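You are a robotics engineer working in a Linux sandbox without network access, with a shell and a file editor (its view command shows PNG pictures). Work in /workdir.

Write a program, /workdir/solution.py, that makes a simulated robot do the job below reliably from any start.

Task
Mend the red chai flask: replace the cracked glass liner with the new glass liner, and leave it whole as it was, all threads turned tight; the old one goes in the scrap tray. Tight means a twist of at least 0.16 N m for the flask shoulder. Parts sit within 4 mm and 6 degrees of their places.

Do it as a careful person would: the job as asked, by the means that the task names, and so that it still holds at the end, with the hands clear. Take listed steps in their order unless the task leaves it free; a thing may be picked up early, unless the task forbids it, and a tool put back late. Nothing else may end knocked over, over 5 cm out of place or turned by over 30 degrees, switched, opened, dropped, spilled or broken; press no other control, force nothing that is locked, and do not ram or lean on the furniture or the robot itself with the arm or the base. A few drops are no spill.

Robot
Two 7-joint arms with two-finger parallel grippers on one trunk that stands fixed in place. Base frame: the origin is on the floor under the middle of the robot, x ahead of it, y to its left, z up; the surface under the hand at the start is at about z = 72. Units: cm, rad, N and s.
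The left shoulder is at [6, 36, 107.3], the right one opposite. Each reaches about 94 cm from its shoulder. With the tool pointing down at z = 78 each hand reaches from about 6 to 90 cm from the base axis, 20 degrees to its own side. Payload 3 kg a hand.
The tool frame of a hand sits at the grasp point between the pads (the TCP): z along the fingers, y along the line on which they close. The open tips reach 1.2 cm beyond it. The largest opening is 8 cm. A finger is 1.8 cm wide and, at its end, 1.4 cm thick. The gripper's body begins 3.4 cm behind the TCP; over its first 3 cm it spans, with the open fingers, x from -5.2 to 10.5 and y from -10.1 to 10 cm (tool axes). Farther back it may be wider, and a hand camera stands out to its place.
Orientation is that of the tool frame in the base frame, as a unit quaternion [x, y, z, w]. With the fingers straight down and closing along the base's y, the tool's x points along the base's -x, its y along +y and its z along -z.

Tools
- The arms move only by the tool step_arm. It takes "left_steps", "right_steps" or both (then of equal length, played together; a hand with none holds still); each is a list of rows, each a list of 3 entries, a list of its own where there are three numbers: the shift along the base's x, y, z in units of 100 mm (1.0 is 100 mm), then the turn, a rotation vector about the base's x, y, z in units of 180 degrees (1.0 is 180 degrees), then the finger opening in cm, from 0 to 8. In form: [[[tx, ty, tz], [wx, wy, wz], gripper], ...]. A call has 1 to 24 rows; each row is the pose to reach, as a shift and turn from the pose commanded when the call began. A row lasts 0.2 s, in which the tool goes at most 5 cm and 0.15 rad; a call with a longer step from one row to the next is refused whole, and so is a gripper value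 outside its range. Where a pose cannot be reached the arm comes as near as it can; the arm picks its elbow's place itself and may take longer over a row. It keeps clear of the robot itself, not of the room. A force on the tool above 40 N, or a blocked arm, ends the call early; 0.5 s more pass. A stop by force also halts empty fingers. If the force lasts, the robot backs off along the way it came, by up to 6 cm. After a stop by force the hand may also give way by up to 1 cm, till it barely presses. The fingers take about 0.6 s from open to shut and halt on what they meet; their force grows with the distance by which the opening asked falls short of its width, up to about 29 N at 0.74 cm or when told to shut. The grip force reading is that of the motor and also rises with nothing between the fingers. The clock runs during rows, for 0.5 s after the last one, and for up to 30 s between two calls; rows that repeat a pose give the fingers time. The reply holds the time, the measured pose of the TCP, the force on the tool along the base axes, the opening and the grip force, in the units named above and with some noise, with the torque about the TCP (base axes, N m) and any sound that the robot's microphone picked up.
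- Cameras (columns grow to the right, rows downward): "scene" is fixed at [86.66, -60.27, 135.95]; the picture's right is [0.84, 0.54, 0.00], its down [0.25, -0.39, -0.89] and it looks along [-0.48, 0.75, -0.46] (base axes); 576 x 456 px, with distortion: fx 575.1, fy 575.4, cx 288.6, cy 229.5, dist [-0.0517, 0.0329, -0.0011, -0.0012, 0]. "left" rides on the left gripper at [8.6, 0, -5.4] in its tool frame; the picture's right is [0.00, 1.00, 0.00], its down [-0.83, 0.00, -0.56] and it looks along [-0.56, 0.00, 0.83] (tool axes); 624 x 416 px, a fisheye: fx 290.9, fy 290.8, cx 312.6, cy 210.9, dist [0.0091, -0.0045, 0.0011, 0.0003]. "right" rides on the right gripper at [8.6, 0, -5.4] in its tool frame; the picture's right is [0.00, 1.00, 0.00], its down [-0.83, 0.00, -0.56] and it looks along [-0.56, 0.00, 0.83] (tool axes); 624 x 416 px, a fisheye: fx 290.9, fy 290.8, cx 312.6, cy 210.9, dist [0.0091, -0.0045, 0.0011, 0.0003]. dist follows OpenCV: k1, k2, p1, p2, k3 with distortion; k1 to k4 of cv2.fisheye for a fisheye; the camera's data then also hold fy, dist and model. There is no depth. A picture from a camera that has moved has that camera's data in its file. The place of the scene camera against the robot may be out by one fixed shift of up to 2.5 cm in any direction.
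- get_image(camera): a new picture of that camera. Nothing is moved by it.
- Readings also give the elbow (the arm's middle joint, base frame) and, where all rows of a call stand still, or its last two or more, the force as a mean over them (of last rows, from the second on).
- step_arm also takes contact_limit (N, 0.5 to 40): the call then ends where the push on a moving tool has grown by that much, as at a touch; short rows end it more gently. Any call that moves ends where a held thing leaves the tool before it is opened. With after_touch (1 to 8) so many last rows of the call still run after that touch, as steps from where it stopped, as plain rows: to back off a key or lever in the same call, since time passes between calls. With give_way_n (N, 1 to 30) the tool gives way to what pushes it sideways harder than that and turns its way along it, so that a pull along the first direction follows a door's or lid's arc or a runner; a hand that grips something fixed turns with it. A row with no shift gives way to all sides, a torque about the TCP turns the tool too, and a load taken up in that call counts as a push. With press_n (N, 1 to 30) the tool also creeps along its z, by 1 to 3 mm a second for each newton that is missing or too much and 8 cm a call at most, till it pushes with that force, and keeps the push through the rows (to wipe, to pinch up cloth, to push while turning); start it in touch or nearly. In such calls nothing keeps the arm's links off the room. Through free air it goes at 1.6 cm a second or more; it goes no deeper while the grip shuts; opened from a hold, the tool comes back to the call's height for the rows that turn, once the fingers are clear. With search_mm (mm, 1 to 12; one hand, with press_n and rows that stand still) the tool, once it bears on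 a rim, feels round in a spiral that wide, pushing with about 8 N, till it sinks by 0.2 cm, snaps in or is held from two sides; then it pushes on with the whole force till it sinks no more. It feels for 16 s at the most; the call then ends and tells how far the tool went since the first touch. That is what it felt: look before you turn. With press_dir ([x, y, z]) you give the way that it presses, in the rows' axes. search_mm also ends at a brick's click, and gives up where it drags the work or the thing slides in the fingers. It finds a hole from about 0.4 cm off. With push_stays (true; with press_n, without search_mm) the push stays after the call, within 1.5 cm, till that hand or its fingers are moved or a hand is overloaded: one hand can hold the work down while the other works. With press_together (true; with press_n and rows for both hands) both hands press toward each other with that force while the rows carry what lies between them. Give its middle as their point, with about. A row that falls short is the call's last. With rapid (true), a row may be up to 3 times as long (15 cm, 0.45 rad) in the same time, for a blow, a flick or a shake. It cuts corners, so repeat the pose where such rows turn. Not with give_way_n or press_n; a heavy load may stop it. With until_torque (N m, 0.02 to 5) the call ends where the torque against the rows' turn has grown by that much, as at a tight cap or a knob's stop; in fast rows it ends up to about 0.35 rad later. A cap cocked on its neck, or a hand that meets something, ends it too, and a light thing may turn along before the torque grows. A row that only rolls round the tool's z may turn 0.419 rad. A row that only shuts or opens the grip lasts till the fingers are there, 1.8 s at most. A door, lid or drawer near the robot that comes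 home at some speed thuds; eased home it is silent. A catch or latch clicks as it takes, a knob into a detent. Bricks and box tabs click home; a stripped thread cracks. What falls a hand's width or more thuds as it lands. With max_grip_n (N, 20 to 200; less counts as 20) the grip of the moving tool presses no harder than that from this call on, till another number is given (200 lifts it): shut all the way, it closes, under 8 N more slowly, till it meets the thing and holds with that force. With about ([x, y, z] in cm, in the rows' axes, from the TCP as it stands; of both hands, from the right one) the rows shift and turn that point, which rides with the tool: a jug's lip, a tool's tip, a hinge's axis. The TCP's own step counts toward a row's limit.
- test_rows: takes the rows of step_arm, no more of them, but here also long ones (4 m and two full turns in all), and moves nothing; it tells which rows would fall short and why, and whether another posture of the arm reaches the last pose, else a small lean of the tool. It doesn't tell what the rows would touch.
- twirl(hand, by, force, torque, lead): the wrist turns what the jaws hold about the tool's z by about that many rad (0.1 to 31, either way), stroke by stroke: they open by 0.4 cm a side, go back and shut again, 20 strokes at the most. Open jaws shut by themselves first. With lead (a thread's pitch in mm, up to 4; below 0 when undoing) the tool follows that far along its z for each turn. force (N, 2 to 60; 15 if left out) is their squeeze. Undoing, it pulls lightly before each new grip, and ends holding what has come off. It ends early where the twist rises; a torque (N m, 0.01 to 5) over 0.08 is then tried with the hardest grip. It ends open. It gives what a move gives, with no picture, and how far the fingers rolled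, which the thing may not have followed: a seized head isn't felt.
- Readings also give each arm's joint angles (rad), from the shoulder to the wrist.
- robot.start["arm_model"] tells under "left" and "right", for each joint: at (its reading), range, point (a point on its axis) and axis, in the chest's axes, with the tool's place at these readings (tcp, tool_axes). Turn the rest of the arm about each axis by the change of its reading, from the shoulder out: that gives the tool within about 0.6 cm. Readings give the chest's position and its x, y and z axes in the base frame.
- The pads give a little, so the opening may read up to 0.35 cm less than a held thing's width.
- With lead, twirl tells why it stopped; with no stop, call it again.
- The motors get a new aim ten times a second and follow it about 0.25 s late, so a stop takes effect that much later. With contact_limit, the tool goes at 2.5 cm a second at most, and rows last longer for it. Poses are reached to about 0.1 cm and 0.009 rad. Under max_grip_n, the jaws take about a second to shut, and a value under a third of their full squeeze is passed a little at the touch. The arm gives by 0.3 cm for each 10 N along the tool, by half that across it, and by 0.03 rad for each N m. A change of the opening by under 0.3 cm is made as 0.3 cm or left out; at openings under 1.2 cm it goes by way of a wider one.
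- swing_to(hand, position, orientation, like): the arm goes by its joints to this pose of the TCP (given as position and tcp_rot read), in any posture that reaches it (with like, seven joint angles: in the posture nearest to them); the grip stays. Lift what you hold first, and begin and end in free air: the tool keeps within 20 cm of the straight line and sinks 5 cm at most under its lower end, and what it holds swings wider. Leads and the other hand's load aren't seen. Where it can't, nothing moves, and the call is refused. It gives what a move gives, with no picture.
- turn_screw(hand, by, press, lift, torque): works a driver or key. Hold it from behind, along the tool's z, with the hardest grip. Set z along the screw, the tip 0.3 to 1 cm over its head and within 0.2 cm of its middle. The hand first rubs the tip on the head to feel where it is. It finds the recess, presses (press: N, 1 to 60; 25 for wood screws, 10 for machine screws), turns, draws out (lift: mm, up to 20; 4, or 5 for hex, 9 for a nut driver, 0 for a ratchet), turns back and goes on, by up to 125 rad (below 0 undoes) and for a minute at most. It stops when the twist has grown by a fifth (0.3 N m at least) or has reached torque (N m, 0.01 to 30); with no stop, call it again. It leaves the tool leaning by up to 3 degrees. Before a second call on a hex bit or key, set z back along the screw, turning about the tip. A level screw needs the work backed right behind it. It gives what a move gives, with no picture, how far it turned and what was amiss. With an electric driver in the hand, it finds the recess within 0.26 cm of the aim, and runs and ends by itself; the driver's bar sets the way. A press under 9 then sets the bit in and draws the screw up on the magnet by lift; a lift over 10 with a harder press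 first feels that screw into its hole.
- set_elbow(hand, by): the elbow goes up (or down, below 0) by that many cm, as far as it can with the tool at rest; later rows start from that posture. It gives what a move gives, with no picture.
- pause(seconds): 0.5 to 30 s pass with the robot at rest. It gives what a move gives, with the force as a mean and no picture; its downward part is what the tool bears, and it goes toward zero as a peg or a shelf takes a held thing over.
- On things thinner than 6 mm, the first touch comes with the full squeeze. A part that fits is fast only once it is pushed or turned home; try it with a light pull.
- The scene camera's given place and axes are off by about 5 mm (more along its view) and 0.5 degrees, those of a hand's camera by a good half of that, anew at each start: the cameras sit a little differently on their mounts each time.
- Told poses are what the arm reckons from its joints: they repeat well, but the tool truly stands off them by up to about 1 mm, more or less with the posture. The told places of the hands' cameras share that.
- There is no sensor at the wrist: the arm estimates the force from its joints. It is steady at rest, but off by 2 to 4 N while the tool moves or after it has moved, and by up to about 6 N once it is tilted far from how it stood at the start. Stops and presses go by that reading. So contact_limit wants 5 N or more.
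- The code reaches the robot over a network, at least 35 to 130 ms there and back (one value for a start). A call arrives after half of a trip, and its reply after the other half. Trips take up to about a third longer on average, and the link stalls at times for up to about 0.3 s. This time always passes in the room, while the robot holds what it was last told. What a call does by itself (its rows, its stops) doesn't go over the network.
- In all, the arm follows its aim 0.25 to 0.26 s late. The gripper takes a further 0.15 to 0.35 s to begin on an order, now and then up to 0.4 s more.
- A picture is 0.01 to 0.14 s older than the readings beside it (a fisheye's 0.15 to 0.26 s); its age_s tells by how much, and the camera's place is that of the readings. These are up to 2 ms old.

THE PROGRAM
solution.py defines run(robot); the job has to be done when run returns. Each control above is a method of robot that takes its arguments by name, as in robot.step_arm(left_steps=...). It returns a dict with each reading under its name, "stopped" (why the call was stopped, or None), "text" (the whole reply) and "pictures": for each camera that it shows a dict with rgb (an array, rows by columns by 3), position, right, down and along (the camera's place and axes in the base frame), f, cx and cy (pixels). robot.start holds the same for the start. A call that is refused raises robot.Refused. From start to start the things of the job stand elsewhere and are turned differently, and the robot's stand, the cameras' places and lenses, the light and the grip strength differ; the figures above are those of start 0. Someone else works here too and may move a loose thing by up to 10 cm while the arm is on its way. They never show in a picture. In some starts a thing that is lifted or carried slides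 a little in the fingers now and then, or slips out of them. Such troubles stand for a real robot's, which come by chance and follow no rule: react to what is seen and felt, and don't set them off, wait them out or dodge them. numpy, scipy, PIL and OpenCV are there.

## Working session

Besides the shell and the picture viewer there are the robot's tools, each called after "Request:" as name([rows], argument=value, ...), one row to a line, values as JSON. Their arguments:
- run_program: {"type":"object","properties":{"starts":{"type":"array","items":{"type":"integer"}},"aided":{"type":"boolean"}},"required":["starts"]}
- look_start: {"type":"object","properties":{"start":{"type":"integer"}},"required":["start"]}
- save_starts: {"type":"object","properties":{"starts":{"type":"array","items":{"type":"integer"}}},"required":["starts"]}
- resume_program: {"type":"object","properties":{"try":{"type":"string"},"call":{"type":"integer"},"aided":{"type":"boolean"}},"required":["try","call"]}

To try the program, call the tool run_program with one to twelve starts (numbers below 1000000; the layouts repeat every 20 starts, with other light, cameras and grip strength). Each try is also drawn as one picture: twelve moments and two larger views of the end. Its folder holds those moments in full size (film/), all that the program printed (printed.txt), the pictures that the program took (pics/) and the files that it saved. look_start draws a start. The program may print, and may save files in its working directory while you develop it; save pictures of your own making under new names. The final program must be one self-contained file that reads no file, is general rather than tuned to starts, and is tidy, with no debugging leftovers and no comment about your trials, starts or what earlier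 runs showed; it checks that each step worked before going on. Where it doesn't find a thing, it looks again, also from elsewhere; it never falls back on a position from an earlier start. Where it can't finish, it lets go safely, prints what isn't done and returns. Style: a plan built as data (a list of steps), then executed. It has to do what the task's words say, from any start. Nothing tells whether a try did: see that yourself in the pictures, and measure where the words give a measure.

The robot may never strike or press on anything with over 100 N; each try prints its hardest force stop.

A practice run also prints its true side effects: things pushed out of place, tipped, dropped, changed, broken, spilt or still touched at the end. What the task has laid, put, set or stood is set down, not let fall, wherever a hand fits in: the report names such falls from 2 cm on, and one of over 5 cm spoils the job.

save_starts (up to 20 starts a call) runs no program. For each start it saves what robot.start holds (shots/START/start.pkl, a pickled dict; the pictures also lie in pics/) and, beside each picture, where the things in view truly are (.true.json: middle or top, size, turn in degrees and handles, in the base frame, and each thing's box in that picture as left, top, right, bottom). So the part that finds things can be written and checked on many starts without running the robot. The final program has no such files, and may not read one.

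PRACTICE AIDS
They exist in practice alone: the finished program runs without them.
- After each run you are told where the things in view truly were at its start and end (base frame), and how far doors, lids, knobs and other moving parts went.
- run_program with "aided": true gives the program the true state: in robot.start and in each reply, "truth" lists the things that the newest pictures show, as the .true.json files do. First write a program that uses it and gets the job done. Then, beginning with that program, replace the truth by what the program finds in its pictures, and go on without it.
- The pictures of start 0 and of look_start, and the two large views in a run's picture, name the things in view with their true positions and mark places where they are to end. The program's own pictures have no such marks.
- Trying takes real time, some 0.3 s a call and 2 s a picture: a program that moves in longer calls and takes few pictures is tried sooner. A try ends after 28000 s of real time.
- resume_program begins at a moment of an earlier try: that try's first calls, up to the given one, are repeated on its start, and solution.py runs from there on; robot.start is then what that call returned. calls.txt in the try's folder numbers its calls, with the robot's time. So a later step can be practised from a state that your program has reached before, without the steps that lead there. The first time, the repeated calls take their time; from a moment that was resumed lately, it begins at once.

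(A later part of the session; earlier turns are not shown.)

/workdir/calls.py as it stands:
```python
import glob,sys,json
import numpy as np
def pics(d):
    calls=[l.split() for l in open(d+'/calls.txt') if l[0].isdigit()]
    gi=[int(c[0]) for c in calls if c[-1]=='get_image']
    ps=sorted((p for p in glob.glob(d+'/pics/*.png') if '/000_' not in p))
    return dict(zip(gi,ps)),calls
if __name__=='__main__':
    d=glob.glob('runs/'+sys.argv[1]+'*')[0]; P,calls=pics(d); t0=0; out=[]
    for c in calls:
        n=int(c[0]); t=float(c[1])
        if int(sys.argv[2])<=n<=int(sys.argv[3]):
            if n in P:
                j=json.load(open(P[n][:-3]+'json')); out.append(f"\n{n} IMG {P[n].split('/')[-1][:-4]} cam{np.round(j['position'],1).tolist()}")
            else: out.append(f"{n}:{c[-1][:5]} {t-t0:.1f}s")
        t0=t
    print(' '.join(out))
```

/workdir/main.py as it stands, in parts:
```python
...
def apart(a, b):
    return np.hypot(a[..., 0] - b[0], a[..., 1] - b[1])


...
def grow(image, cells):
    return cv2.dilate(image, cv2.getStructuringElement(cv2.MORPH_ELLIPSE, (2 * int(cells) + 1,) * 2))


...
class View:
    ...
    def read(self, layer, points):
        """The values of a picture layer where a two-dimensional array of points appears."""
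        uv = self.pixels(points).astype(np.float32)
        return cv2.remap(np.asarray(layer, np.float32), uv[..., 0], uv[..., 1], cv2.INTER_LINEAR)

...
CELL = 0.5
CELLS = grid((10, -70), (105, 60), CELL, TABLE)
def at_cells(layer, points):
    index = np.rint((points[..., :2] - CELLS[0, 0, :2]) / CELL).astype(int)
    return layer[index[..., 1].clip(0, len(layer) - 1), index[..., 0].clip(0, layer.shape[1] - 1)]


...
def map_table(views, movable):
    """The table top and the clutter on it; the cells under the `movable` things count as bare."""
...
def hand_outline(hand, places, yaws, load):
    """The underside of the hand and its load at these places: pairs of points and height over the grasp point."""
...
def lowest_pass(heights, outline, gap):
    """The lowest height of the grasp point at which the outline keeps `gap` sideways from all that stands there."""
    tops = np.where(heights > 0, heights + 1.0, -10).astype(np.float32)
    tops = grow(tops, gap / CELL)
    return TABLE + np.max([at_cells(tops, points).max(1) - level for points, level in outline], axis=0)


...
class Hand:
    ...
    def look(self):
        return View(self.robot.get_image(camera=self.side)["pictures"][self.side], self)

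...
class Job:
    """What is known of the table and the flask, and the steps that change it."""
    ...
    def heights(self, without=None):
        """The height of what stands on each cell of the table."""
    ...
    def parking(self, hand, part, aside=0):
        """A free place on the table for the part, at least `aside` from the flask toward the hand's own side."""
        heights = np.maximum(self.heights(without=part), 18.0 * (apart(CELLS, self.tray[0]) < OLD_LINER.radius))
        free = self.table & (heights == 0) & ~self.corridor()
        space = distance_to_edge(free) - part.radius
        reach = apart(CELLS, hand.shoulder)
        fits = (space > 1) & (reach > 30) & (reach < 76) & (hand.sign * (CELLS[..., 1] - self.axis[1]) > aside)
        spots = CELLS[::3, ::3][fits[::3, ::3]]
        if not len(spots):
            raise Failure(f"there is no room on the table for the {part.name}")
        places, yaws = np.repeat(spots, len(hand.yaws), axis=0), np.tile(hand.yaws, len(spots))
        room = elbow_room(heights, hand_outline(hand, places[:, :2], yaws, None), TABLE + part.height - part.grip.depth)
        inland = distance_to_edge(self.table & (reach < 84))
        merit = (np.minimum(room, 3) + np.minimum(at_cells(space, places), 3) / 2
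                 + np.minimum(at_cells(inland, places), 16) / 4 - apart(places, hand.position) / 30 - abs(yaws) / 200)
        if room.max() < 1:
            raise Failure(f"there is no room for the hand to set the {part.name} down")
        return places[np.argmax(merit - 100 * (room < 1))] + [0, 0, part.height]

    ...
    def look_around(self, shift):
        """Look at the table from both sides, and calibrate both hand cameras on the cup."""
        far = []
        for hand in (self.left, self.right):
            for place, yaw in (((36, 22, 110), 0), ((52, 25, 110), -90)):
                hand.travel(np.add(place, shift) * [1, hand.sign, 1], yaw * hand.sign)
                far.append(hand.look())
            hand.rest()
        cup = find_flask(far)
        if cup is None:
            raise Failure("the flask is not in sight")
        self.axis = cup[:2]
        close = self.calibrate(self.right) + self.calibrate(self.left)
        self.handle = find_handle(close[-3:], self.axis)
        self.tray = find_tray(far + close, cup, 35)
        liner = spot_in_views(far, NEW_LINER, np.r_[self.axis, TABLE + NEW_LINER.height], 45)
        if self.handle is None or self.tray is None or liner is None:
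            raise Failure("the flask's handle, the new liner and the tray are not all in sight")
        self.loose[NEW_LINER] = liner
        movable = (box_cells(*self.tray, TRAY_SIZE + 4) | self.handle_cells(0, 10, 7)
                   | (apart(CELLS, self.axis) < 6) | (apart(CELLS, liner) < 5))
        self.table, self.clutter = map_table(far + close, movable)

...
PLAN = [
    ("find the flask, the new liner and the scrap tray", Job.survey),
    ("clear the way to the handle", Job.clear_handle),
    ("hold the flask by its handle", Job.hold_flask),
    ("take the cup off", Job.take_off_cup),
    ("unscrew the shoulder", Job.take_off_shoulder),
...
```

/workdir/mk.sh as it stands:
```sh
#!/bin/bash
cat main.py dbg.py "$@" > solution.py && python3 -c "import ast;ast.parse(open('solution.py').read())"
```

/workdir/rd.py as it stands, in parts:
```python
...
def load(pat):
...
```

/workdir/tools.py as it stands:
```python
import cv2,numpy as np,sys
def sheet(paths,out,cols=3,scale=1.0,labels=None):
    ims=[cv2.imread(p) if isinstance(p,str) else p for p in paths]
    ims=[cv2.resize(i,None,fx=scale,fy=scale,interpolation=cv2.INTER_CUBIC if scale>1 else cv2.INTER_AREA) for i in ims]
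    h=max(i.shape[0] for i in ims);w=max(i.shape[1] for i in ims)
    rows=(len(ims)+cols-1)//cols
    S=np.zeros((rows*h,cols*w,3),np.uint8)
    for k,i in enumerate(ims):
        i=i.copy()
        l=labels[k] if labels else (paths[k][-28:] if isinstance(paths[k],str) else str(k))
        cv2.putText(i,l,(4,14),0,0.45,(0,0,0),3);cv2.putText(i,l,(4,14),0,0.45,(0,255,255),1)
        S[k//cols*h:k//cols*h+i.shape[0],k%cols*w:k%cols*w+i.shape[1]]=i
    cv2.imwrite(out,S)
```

View /workdir/tmp/a.png

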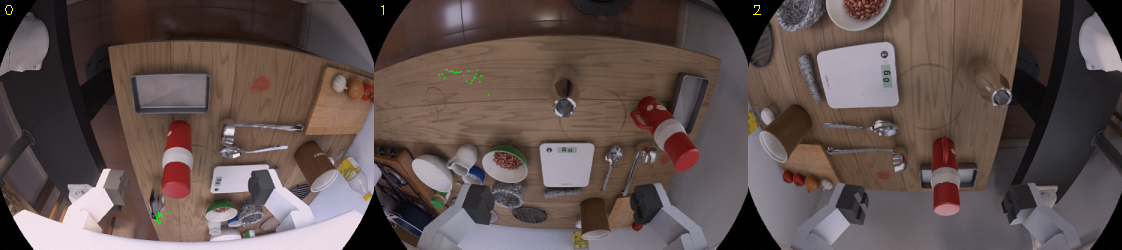

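```bash
cd /workdir; python - <<'E'
s=open('main.py').read()
def rep(a,b):
    global s
    assert s.count(a)==1,(s.count(a),a)
    s=s.replace(a,b)
rep('''        merit = (np.minimum(room, 3) + np.minimum(at_cells(space, places), 3) / 2
''','''        ways = np.linspace(hand.position, places, 20)
        hurdle = at_cells(grow(self.clutter.astype(np.uint8), (part.radius + 2) / CELL), ways).any(0)
        merit = (np.minimum(room, 3) + np.minimum(at_cells(space, places), 3) / 2 - hurdle / 2
''')
open('main.py','w').write(s)
E
cat > t37.py <<'E'
import sys,glob,pickle,types,numpy as np
sys.path.insert(0,'tmp')
import main as N, main_063 as O
def job_of(M,st):
    j=M.Job(types.SimpleNamespace(start={})); P={p.name:p for p in (M.CASING,M.CUP,M.SHOULDER,M.RING,M.OLD_LINER,M.NEW_LINER)}
    vars(j).update(st['d']); j.stack=[P[n] for n in st['stack']]; j.loose={P[n]:v for n,v in st['loose'].items()}
    return j
def peak(M,j,hand,part,a,b):
    hand.load,hand.held_by=part,part.grip; way=np.linspace(a[:2],b[:2],50)
    return M.lowest_pass(j.heights(without=part),M.hand_outline(hand,way,np.zeros(50),part),1.5).max()
for f in sorted(glob.glob('runs/034*/states.pkl')+glob.glob('runs/040*/states.pkl')+glob.glob('runs/063*/states.pkl')):
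    S=pickle.load(open(f,'rb'))
    if len(S)<5: continue
    res=[]
    for M in (O,N):
        j=job_of(M,S[1]); a=j.loose[M.NEW_LINER]; j.right.readings['right_position']=a+[0,0,8]
        l=j.parking(j.right,M.NEW_LINER,aside=15); z=peak(M,j,j.right,M.NEW_LINER,a,l); z2=peak(M,j,j.right,M.NEW_LINER,l,j.axis+[0,-11])
        j=job_of(M,S[3]); j.left.readings['left_position']=[*j.axis,95]
        j.stack.remove(M.CUP); c=j.loose[M.CUP]=j.parking(j.left,M.CUP); j.stack.remove(M.SHOULDER); s=j.parking(j.left,M.SHOULDER)
        res.append(np.r_[l[:2],max(z,z2),c[:2],s[:2]].round().astype(int))
    if (res[0]!=res[1]).any() or res[1][2]>95: print(f[9:-11],res[0],res[1])
E
python t37.py
```

```text
start59 [ 49 -38 103  73  20  60  22] [ 49 -38 103  73  20  60  22]
start60 [ 56 -44 103  48  10  48  22] [ 56 -44 103  48  10  48  22]
start61 [ 54 -44 103  66  17  76  20] [ 54 -44 103  66  18  76  20]
start62 [ 56 -34 103  46  16  78  28] [ 56 -34 103  46  16  78  28]
start63 [ 61 -40 103  76  23  46   8] [ 61 -40 103  76  24  46   8]
start64 [ 49 -48 103  40  16  73  17] [ 49 -48 103  40  16  73  17]
start65 [ 42 -44 103  73  16  58  17] [ 42 -44 103  60  18  73  16]
start66 [ 43 -44 103  61  17  74  17] [ 43 -44 103  61  18  74  17]
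start67 [ 56 -44 103  49  14  46  24] [ 55 -44 103  49  14  46  24]
start68 [ 52 -40 103  76  22  42  11] [ 52 -40 103  76  22  42  11]
start69 [ 58 -44 103  74  17  48   4] [ 58 -44 103  74  17  48   4]
start70 [ 42 -44 103  70  18  58  17] [ 42 -44 103  70  18  58  17]
start72 [ 52 -38 103  76  23  42  11] [ 52 -38 103  76  23  42  11]
start73 [ 48 -44 103  67  17  78  20] [ 48 -44 103  67  17  78  20]
start74 [ 52 -44 103  78  20  42   6] [ 52 -44 103  42   6  74  17]
start75 [ 52 -34 103  72  28  80  30] [ 52 -34 103  72  29  80  30]
start76 [ 49 -44 103  73  16  32  10] [ 49 -44 103  73  16  32  10]
start77 [ 42 -34 103  74  24  34  22] [ 42 -34 103  74  24  34  22]
start78 [ 54 -44 103  79  20  42   6] [ 54 -44 103  42   6  79  20]
start79 [ 42 -40 103  73  20  60  23] [ 42 -40 103  73  20  58  23]
start80 [ 56 -44 103  48   8  48  22] [ 56 -44 103  48   8  48  22]
start81 [ 54 -44 103  66  17  76  20] [ 54 -44 103  66  18  76  20]
start82 [ 56 -34 103  46  17  80  32] [ 56 -34 103  46  17  80  32]
start83 [ 64 -38 103  76  23  46  29] [ 64 -38 103  76  24  46  29]
start131 [ 49 -44 103  68  17  79  20] [ 52 -44 103  68  17  79  20]
start132 [ 52 -40 103  76  22  42  11] [ 52 -40 103  76  22  42  11]
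```

```bash
cd /workdir; cat > t38.py <<'E'
exec(open('t37.py').read().split("for f in")[0])
M=N
for f in glob.glob('runs/034_start6[47]/states.pkl')+glob.glob('runs/040_start76/states.pkl')+glob.glob('runs/063_start131/states.pkl'):
    S=pickle.load(open(f,'rb')); j=job_of(M,S[1]); a=j.loose[M.NEW_LINER]; j.right.readings['right_position']=a+[0,0,8]
    l=j.parking(j.right,M.NEW_LINER,aside=15); C=M.CELLS[j.clutter]; way=np.linspace(a[:2],l[:2],30)
    d=np.min([M.apart(C,w) for w in way],0); near=C[d<6]
    print(f[9:-11],a[:2].round(),l[:2],'peak',peak(M,j,j.right,M.NEW_LINER,a,l).round(),'clutter cells near the way',len(near),near[:,:2].mean(0).round() if len(near) else '',d.min().round(1))
E
python t38.py
```

```text
start64 [ 50. -23.] [ 49.  -47.5] peak 103.0 clutter cells near the way 12 [ 52. -40.] 1.6
start67 [ 60. -22.] [ 55.  -44.5] peak 82.0 clutter cells near the way 3 [ 61. -40.] 4.9
start76 [ 44. -22.] [ 49.  -44.5] peak 103.0 clutter cells near the way 3 [ 44. -40.] 3.3
start131 [ 41. -22.] [ 52.  -44.5] peak 82.0 clutter cells near the way 3 [ 43. -40.] 5.5
```

```bash
cd /workdir; cp tmp/main_063.py main.py; python - <<'E'
s=open('main.py').read()
a='''map_table(far + close, movable)'''
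assert s.count(a)==1
s=s.replace(a,'''map_table(far + close + [self.right.look()], movable)''')
open('main.py','w').write(s)
E
cat > x.py <<'E'
PLAN[:] = PLAN[:1] + [('end', lambda job: None)]
E
./mk.sh x.py
```

```text
(no output)
```

Request:
run_program(starts=[64,76,131], aided=true)

```text
start 64: the program ran to its end; ended at 65 s after 25 calls; force stops 0; side effects: none; picture: runs/064_start64/film.png
truly, at the start (base frame, cm): new glass liner middle [50.5, -22.6, 80.6], turned -39.0 degrees; flask shoulder middle [49.5, 3.0, 88.3], turned -90.0 degrees; red flask cup middle [49.5, 3.0, 91.8], turned -90.0 degrees; scrap top [56.2, 21.9, 72.4], turned -90.0 degrees; flask casing middle [49.5, 1.0, 79.0], turned -90.0 degrees; kitchen scale tare button middle [63.9, -26.0, 73.9], slid to -0.0 (shut 0.0, open 0.2)
truly, at the end (base frame, cm): new glass liner middle [50.5, -22.6, 80.6], turned -39.0 degrees; flask shoulder middle [49.5, 3.0, 88.3], turned -90.0 degrees; red flask cup middle [49.5, 3.0, 91.8], turned -90.0 degrees; scrap top [56.2, 21.9, 72.4], turned -90.0 degrees; scrap tray middle [56.2, 21.9, 73.7], turned -90.0 degrees; groundnut bowl middle [67.5, -40.0, 75.4], turned 180.0 degrees; kitchen scale tare button middle [63.9, -26.0, 73.9], slid to -0.0 (shut 0.0, open 0.2); milk jug middle [66.5, -56.5, 77.0], turned -80.0 degrees
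truly, parts that move: kitchen scale tare button slides from 0 (shut) to 2 (open) mm: -0 at the start, -0 to -0 on the way, -0 at the end
The flask is mended.

start 76: the program ran to its end; ended at 67 s after 25 calls; force stops 0; side effects: none; picture: runs/064_start76/film.png
truly, at the start (base frame, cm): new glass liner middle [44.1, -21.8, 80.6], turned -77.0 degrees; flask shoulder middle [44.5, 3.0, 88.3], turned -90.0 degrees; red flask cup middle [44.5, 3.0, 91.8], turned -90.0 degrees; scrap top [46.6, 18.8, 72.4], turned -95.0 degrees; ladle middle [71.0, 5.0, 76.4], turned 180.0 degrees; scrap tray middle [46.6, 18.8, 73.7], turned -95.0 degrees; flask casing middle [44.5, 1.0, 79.0], turned -90.0 degrees
truly, at the end (base frame, cm): new glass liner middle [44.1, -21.8, 80.6], turned -77.0 degrees; flask shoulder middle [44.5, 3.0, 88.3], turned -90.0 degrees; red flask cup middle [44.5, 3.0, 91.8], turned -90.0 degrees; scrap top [46.6, 18.8, 72.4], turned -95.0 degrees; groundnut bowl middle [62.5, -40.0, 75.4], turned 180.0 degrees; kitchen scale tare button middle [58.9, -26.0, 73.9], slid to -0.0 (shut 0.0, open 0.2); scrap tray middle [46.6, 18.8, 73.7], turned -95.0 degrees; milk jug middle [61.5, -56.5, 77.0], turned -80.0 degrees; kitchen scale middle [67.5, -20.5, 72.9], turned -90.0 degrees
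truly, parts that move: kitchen scale tare button slides from 0 (shut) to 2 (open) mm: -0 at the start, -0 to -0 on the way, -0 at the end
The flask is mended.

start 131: the program ran to its end; ended at 66 s after 25 calls; force stops 0; side effects: none; picture: runs/064_start131/film.png
truly, at the start (base frame, cm): new glass liner middle [41.1, -21.7, 80.6], turned 116.0 degrees; flask shoulder middle [49.5, 3.0, 88.3], turned -90.0 degrees; red flask cup middle [49.5, 3.0, 91.8], turned -90.0 degrees; scrap top [47.5, 16.0, 72.4], turned -90.0 degrees; kitchen scale tare button middle [63.9, -26.0, 73.9], slid to -0.0 (shut 0.0, open 0.2); flask casing middle [49.5, 1.0, 79.0], turned -90.0 degrees; kitchen scale middle [72.5, -20.5, 72.9], turned -90.0 degrees; ladle middle [76.0, 5.0, 76.4], turned 180.0 degrees; scrap tray middle [47.5, 16.0, 73.7], turned -90.0 degrees
truly, at the end (base frame, cm): new glass liner middle [41.1, -21.7, 80.6], turned 116.0 degrees; flask shoulder middle [49.5, 3.0, 88.3], turned -90.0 degrees; red flask cup middle [49.5, 3.0, 91.8], turned -90.0 degrees; scrap top [47.5, 16.0, 72.4], turned -90.0 degrees; scrap tray middle [47.5, 16.0, 73.7], turned -90.0 degrees; kitchen scale tare button middle [63.9, -26.0, 73.9], slid to -0.0 (shut 0.0, open 0.2); groundnut bowl middle [67.5, -40.0, 75.4], turned 180.0 degrees; milk jug middle [66.5, -56.5, 77.0], turned -80.0 degrees
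truly, parts that move: kitchen scale tare button slides from 0 (shut) to 2 (open) mm: -0 at the start, -0 to -0 on the way, -0 at the end
The flask is mended.
```

```bash
cd /workdir; python - <<'E'
import pickle,numpy as np,cv2
from main import *
rows=[]
for ds in (('034_start64','040_start76','063_start131'),('064_start64','064_start76','064_start131')):
    ims=[]
    for d in ds:
        a=pickle.load(open(f'runs/{d}/states.pkl','rb'))[1]
        im=np.zeros(CELLS.shape[:2]+(3,),np.uint8); im[a['d']['table']]=(150,150,150); im[a['d']['clutter']]=(0,0,255)
        for p,c in ((a['loose']['new liner'],(0,255,0)),(a['d']['axis'],(255,0,0))): im[apart(CELLS,p)<2.9]=c
        ims.append(cv2.resize(im.transpose(1,0,2)[::-1,::-1][:165,50:],None,fx=1.6,fy=1.6,interpolation=0))
    rows.append(np.hstack(ims))
cv2.imwrite('tmp/a.png',np.vstack(rows))
E
```

```text
(no output)
```

View /workdir/tmp/a.png

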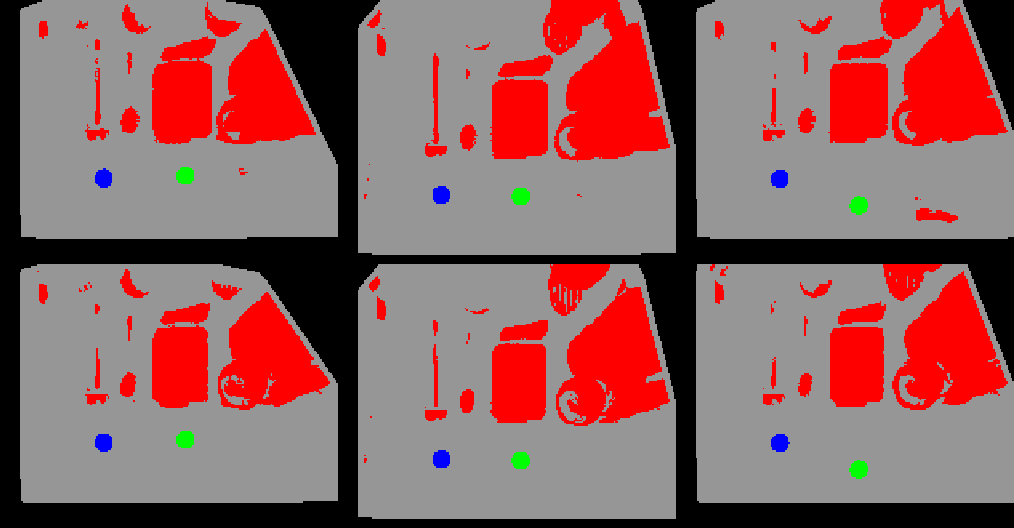

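```bash
cd /workdir; awk 'length>120' main.py; cp main.py solution.py; cp main.py tmp/main_065.py
```

```text
(no output)
```

Request:
run_program(starts=[135,136,137,138,139,140,141,142,143,144,145,146])

```text
start 135: the program ran to its end; ended at 738 s after 325 calls; force stops 0; side effects: none; picture: runs/065_start135/film.png
truly, at the start (base frame, cm): new glass liner middle [42.3, 9.3, 80.6], turned 93.0 degrees; flask shoulder middle [54.5, 13.0, 88.3], turned -90.0 degrees; red flask cup middle [54.5, 13.0, 91.8], turned -90.0 degrees; scrap top [49.4, 27.6, 72.4], turned -76.0 degrees; flask casing middle [54.5, 11.0, 79.0], turned -90.0 degrees
truly, at the end (base frame, cm): flask shoulder middle [54.7, 12.8, 88.3], turned -77.0 degrees; red flask cup middle [54.7, 12.8, 91.8], turned -176.0 degrees; cracked glass liner middle [50.0, 27.8, 81.0], turned -90.0 degrees; scrap top [49.4, 27.6, 72.4], turned -76.0 degrees; scrap tray middle [49.4, 27.6, 73.7], turned -76.0 degrees; flask casing middle [54.7, 10.8, 79.0], turned -90.0 degrees; milk jug middle [71.5, -46.5, 77.0], turned -80.0 degrees; groundnut bowl middle [72.5, -30.0, 75.4], turned 180.0 degrees
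truly, parts that move: kitchen scale tare button slides from 0 (shut) to 2 (open) mm: -0 at the start, -0 to -0 on the way, -0 at the end; left table drawer slides from 0 (shut) to 320 (open) mm: 0 at the start, 0 to 0 on the way, 0 at the end
The flask is mended.

start 136: the program ran to its end; ended at 557 s after 269 calls; force stops 1, the hardest at 69 N; side effects: none; picture: runs/065_start136/film.png
truly, at the start (base frame, cm): new glass liner middle [44.0, -21.8, 80.6], turned -77.0 degrees; flask shoulder middle [44.5, 3.0, 88.3], turned -90.0 degrees; red flask cup middle [44.5, 3.0, 91.8], turned -90.0 degrees; scrap top [46.6, 18.8, 72.4], turned -95.0 degrees
truly, at the end (base frame, cm): 
truly, parts that move: kitchen scale tare button slides from 0 (shut) to 2 (open) mm: -0 at the start, -0 to -0 on the way, -0 at the end; left table drawer slides from 0 (shut) to 320 (open) mm: 0 at the start, 0 to 0 on the way, 0 at the end
Trying again, as the new liner slipped out of the fingers.
Trying again, as the seal ring slipped out of the fingers.
Stopped, as the left hand cannot get to [45.9  8.7 81.6]. Not done: put the seal ring back; screw the shoulder on tight; push the cup on; let go of the flask; check the work and take the hands away.

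start 137: the program ran to its end; ended at 744 s after 345 calls; force stops 0; side effects: none; picture: runs/065_start137/film.png
truly, at the start (base frame, cm): new glass liner middle [36.3, -7.6, 80.6], turned 82.0 degrees; flask shoulder middle [44.5, 13.0, 88.3], turned -90.0 degrees; red flask cup middle [44.5, 13.0, 91.8], turned -90.0 degrees; scrap top [49.5, 31.6, 72.4], turned -88.0 degrees; flask casing middle [44.5, 11.0, 79.0], turned -90.0 degrees; scrap tray middle [49.5, 31.6, 73.7], turned -88.0 degrees; kitchen scale tare button middle [58.9, -16.0, 73.9], slid to -0.0 (shut 0.0, open 0.2)
truly, at the end (base frame, cm): flask shoulder middle [44.3, 13.0, 88.3], turned -79.0 degrees; red flask cup middle [44.3, 13.0, 91.8], turned -95.0 degrees; cracked glass liner middle [49.4, 31.5, 81.0], turned -91.0 degrees; scrap top [49.5, 31.6, 72.4], turned -88.0 degrees; scrap tray middle [49.5, 31.6, 73.7], turned -88.0 degrees; milk jug middle [61.5, -46.5, 77.0], turned -80.0 degrees; flask casing middle [44.3, 11.0, 79.0], turned -90.0 degrees; groundnut bowl middle [62.5, -30.0, 75.4], turned 180.0 degrees; kitchen scale tare button middle [58.9, -16.0, 73.9], slid to -0.0 (shut 0.0, open 0.2); ladle middle [71.0, 15.0, 76.4], turned 180.0 degrees
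truly, parts that move: kitchen scale tare button slides from 0 (shut) to 2 (open) mm: -0 at the start, -0 to -0 on the way, -0 at the end
Trying again, as the cracked liner slipped out of the fingers.
The flask is mended.

start 138: the program ran to its end; ended at 740 s after 336 calls; force stops 0; side effects: none; picture: runs/065_start138/film.png
truly, at the start (base frame, cm): new glass liner middle [54.2, -11.8, 80.6], turned 155.0 degrees; flask shoulder middle [54.5, 3.0, 88.3], turned -90.0 degrees; red flask cup middle [54.5, 3.0, 91.8], turned -90.0 degrees; scrap top [55.9, 18.5, 72.4], turned -99.0 degrees; kitchen scale tare button middle [68.9, -26.0, 73.9], slid to -0.0 (shut 0.0, open 0.2); flask casing middle [54.5, 1.0, 79.0], turned -90.0 degrees; groundnut bowl middle [72.5, -40.0, 75.4], turned 180.0 degrees
truly, at the end (base frame, cm): flask shoulder middle [54.7, 2.8, 88.3], turned -77.0 degrees; red flask cup middle [54.7, 2.8, 91.8], turned -101.0 degrees; cracked glass liner middle [56.3, 18.4, 81.0], turned -90.0 degrees; scrap top [55.9, 18.5, 72.4], turned -99.0 degrees; scrap tray middle [55.9, 18.5, 73.7], turned -99.0 degrees; kitchen scale tare button middle [68.9, -26.0, 73.9], slid to -0.0 (shut 0.0, open 0.2); groundnut bowl middle [72.5, -40.0, 75.4], turned 180.0 degrees
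truly, parts that move: kitchen scale tare button slides from 0 (shut) to 2 (open) mm: -0 at the start, -0 to -0 on the way, -0 at the end; left table drawer slides from 0 (shut) to 320 (open) mm: 0 at the start, 0 to 0 on the way, 0 at the end
The flask is mended.

start 139: the program ran to its end; ended at 726 s after 334 calls; force stops 0; side effects: none; picture: runs/065_start139/film.png
truly, at the start (base frame, cm): new glass liner middle [41.5, -10.2, 80.6], turned -127.0 degrees; flask shoulder middle [44.5, 8.0, 88.3], turned -90.0 degrees; red flask cup middle [44.5, 8.0, 91.8], turned -90.0 degrees; scrap top [39.6, 24.6, 72.4], turned -100.0 degrees; flask casing middle [44.5, 6.0, 79.0], turned -90.0 degrees; scrap tray middle [39.6, 24.6, 73.7], turned -100.0 degrees
truly, at the end (base frame, cm): flask shoulder middle [44.5, 7.9, 88.3], turned -80.0 degrees; red flask cup middle [44.5, 7.9, 91.8], turned -91.0 degrees; cracked glass liner middle [39.5, 24.4, 81.0], turned -88.0 degrees; scrap top [39.6, 24.6, 72.4], turned -100.0 degrees; scrap tray middle [39.6, 24.6, 73.7], turned -100.0 degrees; groundnut bowl middle [62.5, -35.0, 75.4], turned 180.0 degrees; milk jug middle [61.5, -51.5, 77.0], turned -80.0 degrees; kitchen scale tare button middle [58.9, -21.0, 73.9], slid to -0.0 (shut 0.0, open 0.2); flask casing middle [44.4, 5.9, 79.0], turned -91.0 degrees
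truly, parts that move: kitchen scale tare button slides from 0 (shut) to 2 (open) mm: -0 at the start, -0 to -0 on the way, -0 at the end; left table drawer slides from 0 (shut) to 320 (open) mm: 0 at the start, 0 to 0 on the way, 0 at the end; right table drawer slides from 0 (shut) to 320 (open) mm: -0 at the start, -0 to -0 on the way, -0 at the end
The flask is mended.

start 140: the program ran to its end; ended at 728 s after 328 calls; force stops 0; side effects: none; picture: runs/065_start140/film.png
truly, at the start (base frame, cm): new glass liner middle [49.0, -12.8, 80.6], turned -1.0 degrees; flask shoulder middle [59.5, 3.0, 88.3], turned -90.0 degrees; red flask cup middle [59.5, 3.0, 91.8], turned -90.0 degrees; scrap top [64.1, 17.0, 72.4], turned -94.0 degrees; kitchen scale tare button middle [73.9, -26.0, 73.9], slid to -0.0 (shut 0.0, open 0.2); flask casing middle [59.5, 1.0, 79.0], turned -90.0 degrees; kitchen scale middle [82.5, -20.5, 72.9], turned -90.0 degrees; groundnut bowl middle [77.5, -40.0, 75.4], turned 180.0 degrees; scrap tray middle [64.1, 17.0, 73.7], turned -94.0 degrees; serving spoon middle [86.0, -5.0, 73.1], turned 180.0 degrees
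truly, at the end (base frame, cm): flask shoulder middle [59.4, 2.9, 88.3], turned -76.0 degrees; red flask cup middle [59.4, 2.9, 91.8], turned -87.0 degrees; cracked glass liner middle [64.6, 17.0, 81.0], turned -89.0 degrees; scrap top [64.1, 17.0, 72.4], turned -94.0 degrees; scrap tray middle [64.1, 17.0, 73.7], turned -94.0 degrees
truly, parts that move: kitchen scale tare button slides from 0 (shut) to 2 (open) mm: -0 at the start, -0 to -0 on the way, -0 at the end
The flask is mended.

start 141: the program ran to its end; ended at 780 s after 371 calls; force stops 0; side effects: none; picture: runs/065_start141/film.png
truly, at the start (base frame, cm): new glass liner middle [54.7, -10.5, 80.6], turned -158.0 degrees; flask shoulder middle [49.5, 3.0, 88.3], turned -90.0 degrees; red flask cup middle [49.5, 3.0, 91.8], turned -90.0 degrees; scrap top [43.6, 20.7, 72.4], turned -91.0 degrees; kitchen scale tare button middle [63.9, -26.0, 73.9], slid to -0.0 (shut 0.0, open 0.2); flask casing middle [49.5, 1.0, 79.0], turned -90.0 degrees; scrap tray middle [43.6, 20.7, 73.7], turned -91.0 degrees; groundnut bowl middle [67.5, -40.0, 75.4], turned 180.0 degrees; kitchen scale middle [72.5, -20.5, 72.9], turned -90.0 degrees
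truly, at the end (base frame, cm): flask shoulder middle [49.6, 2.9, 88.3], turned -77.0 degrees; red flask cup middle [49.6, 2.9, 91.8], turned -89.0 degrees; cracked glass liner middle [43.6, 20.7, 81.0], turned -90.0 degrees; scrap top [43.6, 20.7, 72.4], turned -91.0 degrees; scrap tray middle [43.6, 20.7, 73.7], turned -91.0 degrees; kitchen scale tare button middle [63.9, -26.0, 73.9], slid to -0.0 (shut 0.0, open 0.2); groundnut bowl middle [67.5, -40.0, 75.4], turned 180.0 degrees; milk jug middle [66.5, -56.5, 77.0], turned -80.0 degrees
truly, parts that move: kitchen scale tare button slides from 0 (shut) to 2 (open) mm: -0 at the start, -0 to -0 on the way, -0 at the end
Trying again, as the shoulder slipped out of the fingers.
Trying again, as the shoulder slipped out of the fingers.
The flask is mended.

start 142: the program ran to its end; ended at 733 s after 329 calls; force stops 0; side effects: none; picture: runs/065_start142/film.png
truly, at the start (base frame, cm): new glass liner middle [48.1, 6.4, 80.6], turned 119.0 degrees; flask shoulder middle [59.5, 13.0, 88.3], turned -90.0 degrees; red flask cup middle [59.5, 13.0, 91.8], turned -90.0 degrees; scrap top [59.9, 29.7, 72.4], turned -86.0 degrees; flask casing middle [59.5, 11.0, 79.0], turned -90.0 degrees; scrap tray middle [59.9, 29.7, 73.7], turned -86.0 degrees
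truly, at the end (base frame, cm): flask shoulder middle [59.7, 13.0, 88.3], turned -74.0 degrees; red flask cup middle [59.7, 13.0, 91.8], turned -85.0 degrees; cracked glass liner middle [60.4, 29.8, 81.0], turned -89.0 degrees; scrap top [59.9, 29.7, 72.4], turned -86.0 degrees; scrap tray middle [59.9, 29.7, 73.7], turned -86.0 degrees; flask casing middle [59.8, 11.0, 79.0], turned -88.0 degrees
truly, parts that move: kitchen scale tare button slides from 0 (shut) to 2 (open) mm: -0 at the start, -0 to -0 on the way, -0 at the end; left table drawer slides from 0 (shut) to 320 (open) mm: 0 at the start, 0 to 0 on the way, 0 at the end
The flask is mended.

start 143: the program ran to its end; ended at 806 s after 384 calls; force stops 0; side effects: none; picture: runs/065_start143/film.png
truly, at the start (base frame, cm): new glass liner middle [61.6, -7.9, 80.6], turned -165.0 degrees; flask shoulder middle [59.5, 8.0, 88.3], turned -90.0 degrees; red flask cup middle [59.5, 8.0, 91.8], turned -90.0 degrees; scrap top [55.8, 18.8, 72.4], turned -89.0 degrees; kitchen scale tare button middle [73.9, -21.0, 73.9], slid to -0.0 (shut 0.0, open 0.2)
truly, at the end (base frame, cm): flask shoulder middle [59.7, 8.0, 88.3], turned 0.0 degrees; red flask cup middle [59.7, 8.0, 91.8], turned -41.0 degrees; cracked glass liner middle [56.0, 18.7, 81.0], turned -88.0 degrees; scrap top [55.8, 18.8, 72.4], turned -89.0 degrees; scrap tray middle [55.8, 18.8, 73.7], turned -89.0 degrees; flask casing middle [59.9, 6.0, 79.0], turned -86.0 degrees
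truly, parts that move: kitchen scale tare button slides from 0 (shut) to 2 (open) mm: -0 at the start, -0 to -0 on the way, -0 at the end; left table drawer slides from 0 (shut) to 320 (open) mm: 0 at the start, 0 to 0 on the way, 0 at the end
Trying again, as the cup slipped out of the fingers.
Trying again, as the cup slipped out of the fingers.
The flask is mended.

start 144: the program ran to its end; ended at 743 s after 343 calls; force stops 0; side effects: none; picture: runs/065_start144/film.png
truly, at the start (base frame, cm): new glass liner middle [50.5, -22.6, 80.6], turned -39.0 degrees; flask shoulder middle [49.5, 3.0, 88.3], turned -90.0 degrees; red flask cup middle [49.5, 3.0, 91.8], turned -90.0 degrees; scrap top [56.2, 21.9, 72.4], turned -90.0 degrees; scrap tray middle [56.2, 21.9, 73.7], turned -90.0 degrees; flask casing middle [49.5, 1.0, 79.0], turned -90.0 degrees; ladle middle [76.0, 5.0, 76.4], turned 180.0 degrees
truly, at the end (base frame, cm): flask shoulder middle [49.5, 2.9, 88.3], turned -75.0 degrees; red flask cup middle [49.5, 2.9, 91.8], turned -86.0 degrees; cracked glass liner middle [56.3, 22.0, 81.0], turned -91.0 degrees; scrap top [56.2, 21.9, 72.4], turned -90.0 degrees; scrap tray middle [56.2, 21.9, 73.7], turned -90.0 degrees; kitchen scale tare button middle [63.9, -26.0, 73.9], slid to -0.0 (shut 0.0, open 0.2); groundnut bowl middle [67.5, -40.0, 75.4], turned 180.0 degrees; milk jug middle [66.5, -56.5, 77.0], turned -80.0 degrees
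truly, parts that move: kitchen scale tare button slides from 0 (shut) to 2 (open) mm: -0 at the start, -0 to -0 on the way, -0 at the end
Trying again, as the new liner slipped out of the fingers.
The flask is mended.

start 145: the program ran to its end; ended at 715 s after 329 calls; force stops 0; side effects: none; picture: runs/065_start145/film.png
truly, at the start (base frame, cm): new glass liner middle [35.1, -12.4, 80.6], turned -49.0 degrees; flask shoulder middle [44.5, 3.0, 88.3], turned -90.0 degrees; red flask cup middle [44.5, 3.0, 91.8], turned -90.0 degrees; scrap top [38.7, 16.1, 72.4], turned -85.0 degrees; flask casing middle [44.5, 1.0, 79.0], turned -90.0 degrees
truly, at the end (base frame, cm): flask shoulder middle [44.7, 2.9, 88.3], turned -76.0 degrees; red flask cup middle [44.7, 2.9, 91.8], turned -88.0 degrees; cracked glass liner middle [39.2, 16.2, 81.0], turned -89.0 degrees; scrap top [38.7, 16.1, 72.4], turned -85.0 degrees; groundnut bowl middle [62.5, -40.0, 75.4], turned 180.0 degrees; kitchen scale tare button middle [58.9, -26.0, 73.9], slid to -0.0 (shut 0.0, open 0.2); scrap tray middle [38.7, 16.1, 73.7], turned -85.0 degrees; milk jug middle [61.5, -56.5, 77.0], turned -80.0 degrees; kitchen scale middle [67.5, -20.5, 72.9], turned -90.0 degrees
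truly, parts that move: kitchen scale tare button slides from 0 (shut) to 2 (open) mm: -0 at the start, -0 to -0 on the way, -0 at the end
The flask is mended.

start 146: the program ran to its end; ended at 730 s after 328 calls; force stops 0; side effects: none; picture: runs/065_start146/film.png
truly, at the start (base frame, cm): new glass liner middle [43.2, -14.4, 80.6], turned -116.0 degrees; flask shoulder middle [44.5, 3.0, 88.3], turned -90.0 degrees; red flask cup middle [44.5, 3.0, 91.8], turned -90.0 degrees; scrap top [39.8, 18.0, 72.4], turned -71.0 degrees; flask casing middle [44.5, 1.0, 79.0], turned -90.0 degrees; kitchen scale middle [67.5, -20.5, 72.9], turned -90.0 degrees; kitchen scale tare button middle [58.9, -26.0, 73.9], slid to -0.0 (shut 0.0, open 0.2); scrap tray middle [39.8, 18.0, 73.7], turned -71.0 degrees; serving spoon middle [71.0, -5.0, 73.1], turned 180.0 degrees; pestle middle [82.5, -22.0, 73.9], turned -85.0 degrees; ladle middle [71.0, 5.0, 76.4], turned 180.0 degrees; groundnut bowl middle [62.5, -40.0, 75.4], turned 180.0 degrees; utensil crock middle [95.0, -8.0, 80.0], turned 180.0 degrees; mortar middle [77.5, -42.5, 76.5], turned 180.0 degrees
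truly, at the end (base frame, cm): flask shoulder middle [44.6, 2.9, 88.3], turned -77.0 degrees; red flask cup middle [44.6, 2.9, 91.8], turned -87.0 degrees; cracked glass liner middle [39.8, 18.2, 81.0], turned -89.0 degrees; scrap top [39.8, 18.0, 72.4], turned -71.0 degrees; groundnut bowl middle [62.5, -40.0, 75.4], turned 180.0 degrees; kitchen scale tare button middle [58.9, -26.0, 73.9], slid to -0.0 (shut 0.0, open 0.2); scrap tray middle [39.8, 18.0, 73.7], turned -71.0 degrees; milk jug middle [61.5, -56.5, 77.0], turned -80.0 degrees; kitchen scale middle [67.5, -20.5, 72.9], turned -90.0 degrees
truly, parts that move: kitchen scale tare button slides from 0 (shut) to 2 (open) mm: -0 at the start, -0 to -0 on the way, -0 at the end
The flask is mended.
```

```bash
cd /workdir; cmp main.py solution.py && echo same; python calls.py 065_start136 236 269 | cut -c1-200; python - <<'E'
from tools import sheet
from calls import pics
import cv2,glob
P,_=pics('runs/065_start136'); k=sorted(P)[-4:]
ims=[cv2.imread(P[n]) for n in k]; lab=[f'136 {n}' for n in k]
sheet(ims,'tmp/a.png',cols=2,scale=0.85,labels=lab)
E
```

```text
same

236 IMG 274_left cam[35.9, 3.1, 103.6] 
237 IMG 275_left cam[35.9, 3.1, 103.6] 238:step_ 1.1s 239:step_ 3.0s 240:step_ 1.5s 
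241 IMG 279_left cam[70.6, 24.1, 93.0] 242:step_ 1.5s 
243 IMG 281_left cam[70.6, 23.9, 87.6] 244:step_ 2.2s 245:step_ 1.1s 246:step_ 2.8s 247:step_ 2.4s 
248 IMG 286_left cam[72.2, 24.4, 85.3] 249:step_ 5.6s 250:step_ 2.0s 251:step_ 1.6s 252:step_ 1.3s 
253 IMG 292_left cam[36.1, 5.2, 107.5] 254:step_ 3.4s 
255 IMG 294_left cam[45.0, 13.5, 107.4] 256:step_ 5.1s 257:step_ 1.0s 
258 IMG 297_left cam[35.9, 3.3, 103.6] 259:step_ 1.1s 260:step_ 1.1s 261:step_ 1.4s 262:step_ 1.3s 263:step_ 2.6s 264:step_ 1.3s 265:step_ 1.6s 266:step_ 5.4s 267:step_ 1.3s 268:step_ 1.4s 269:step_ 2
```

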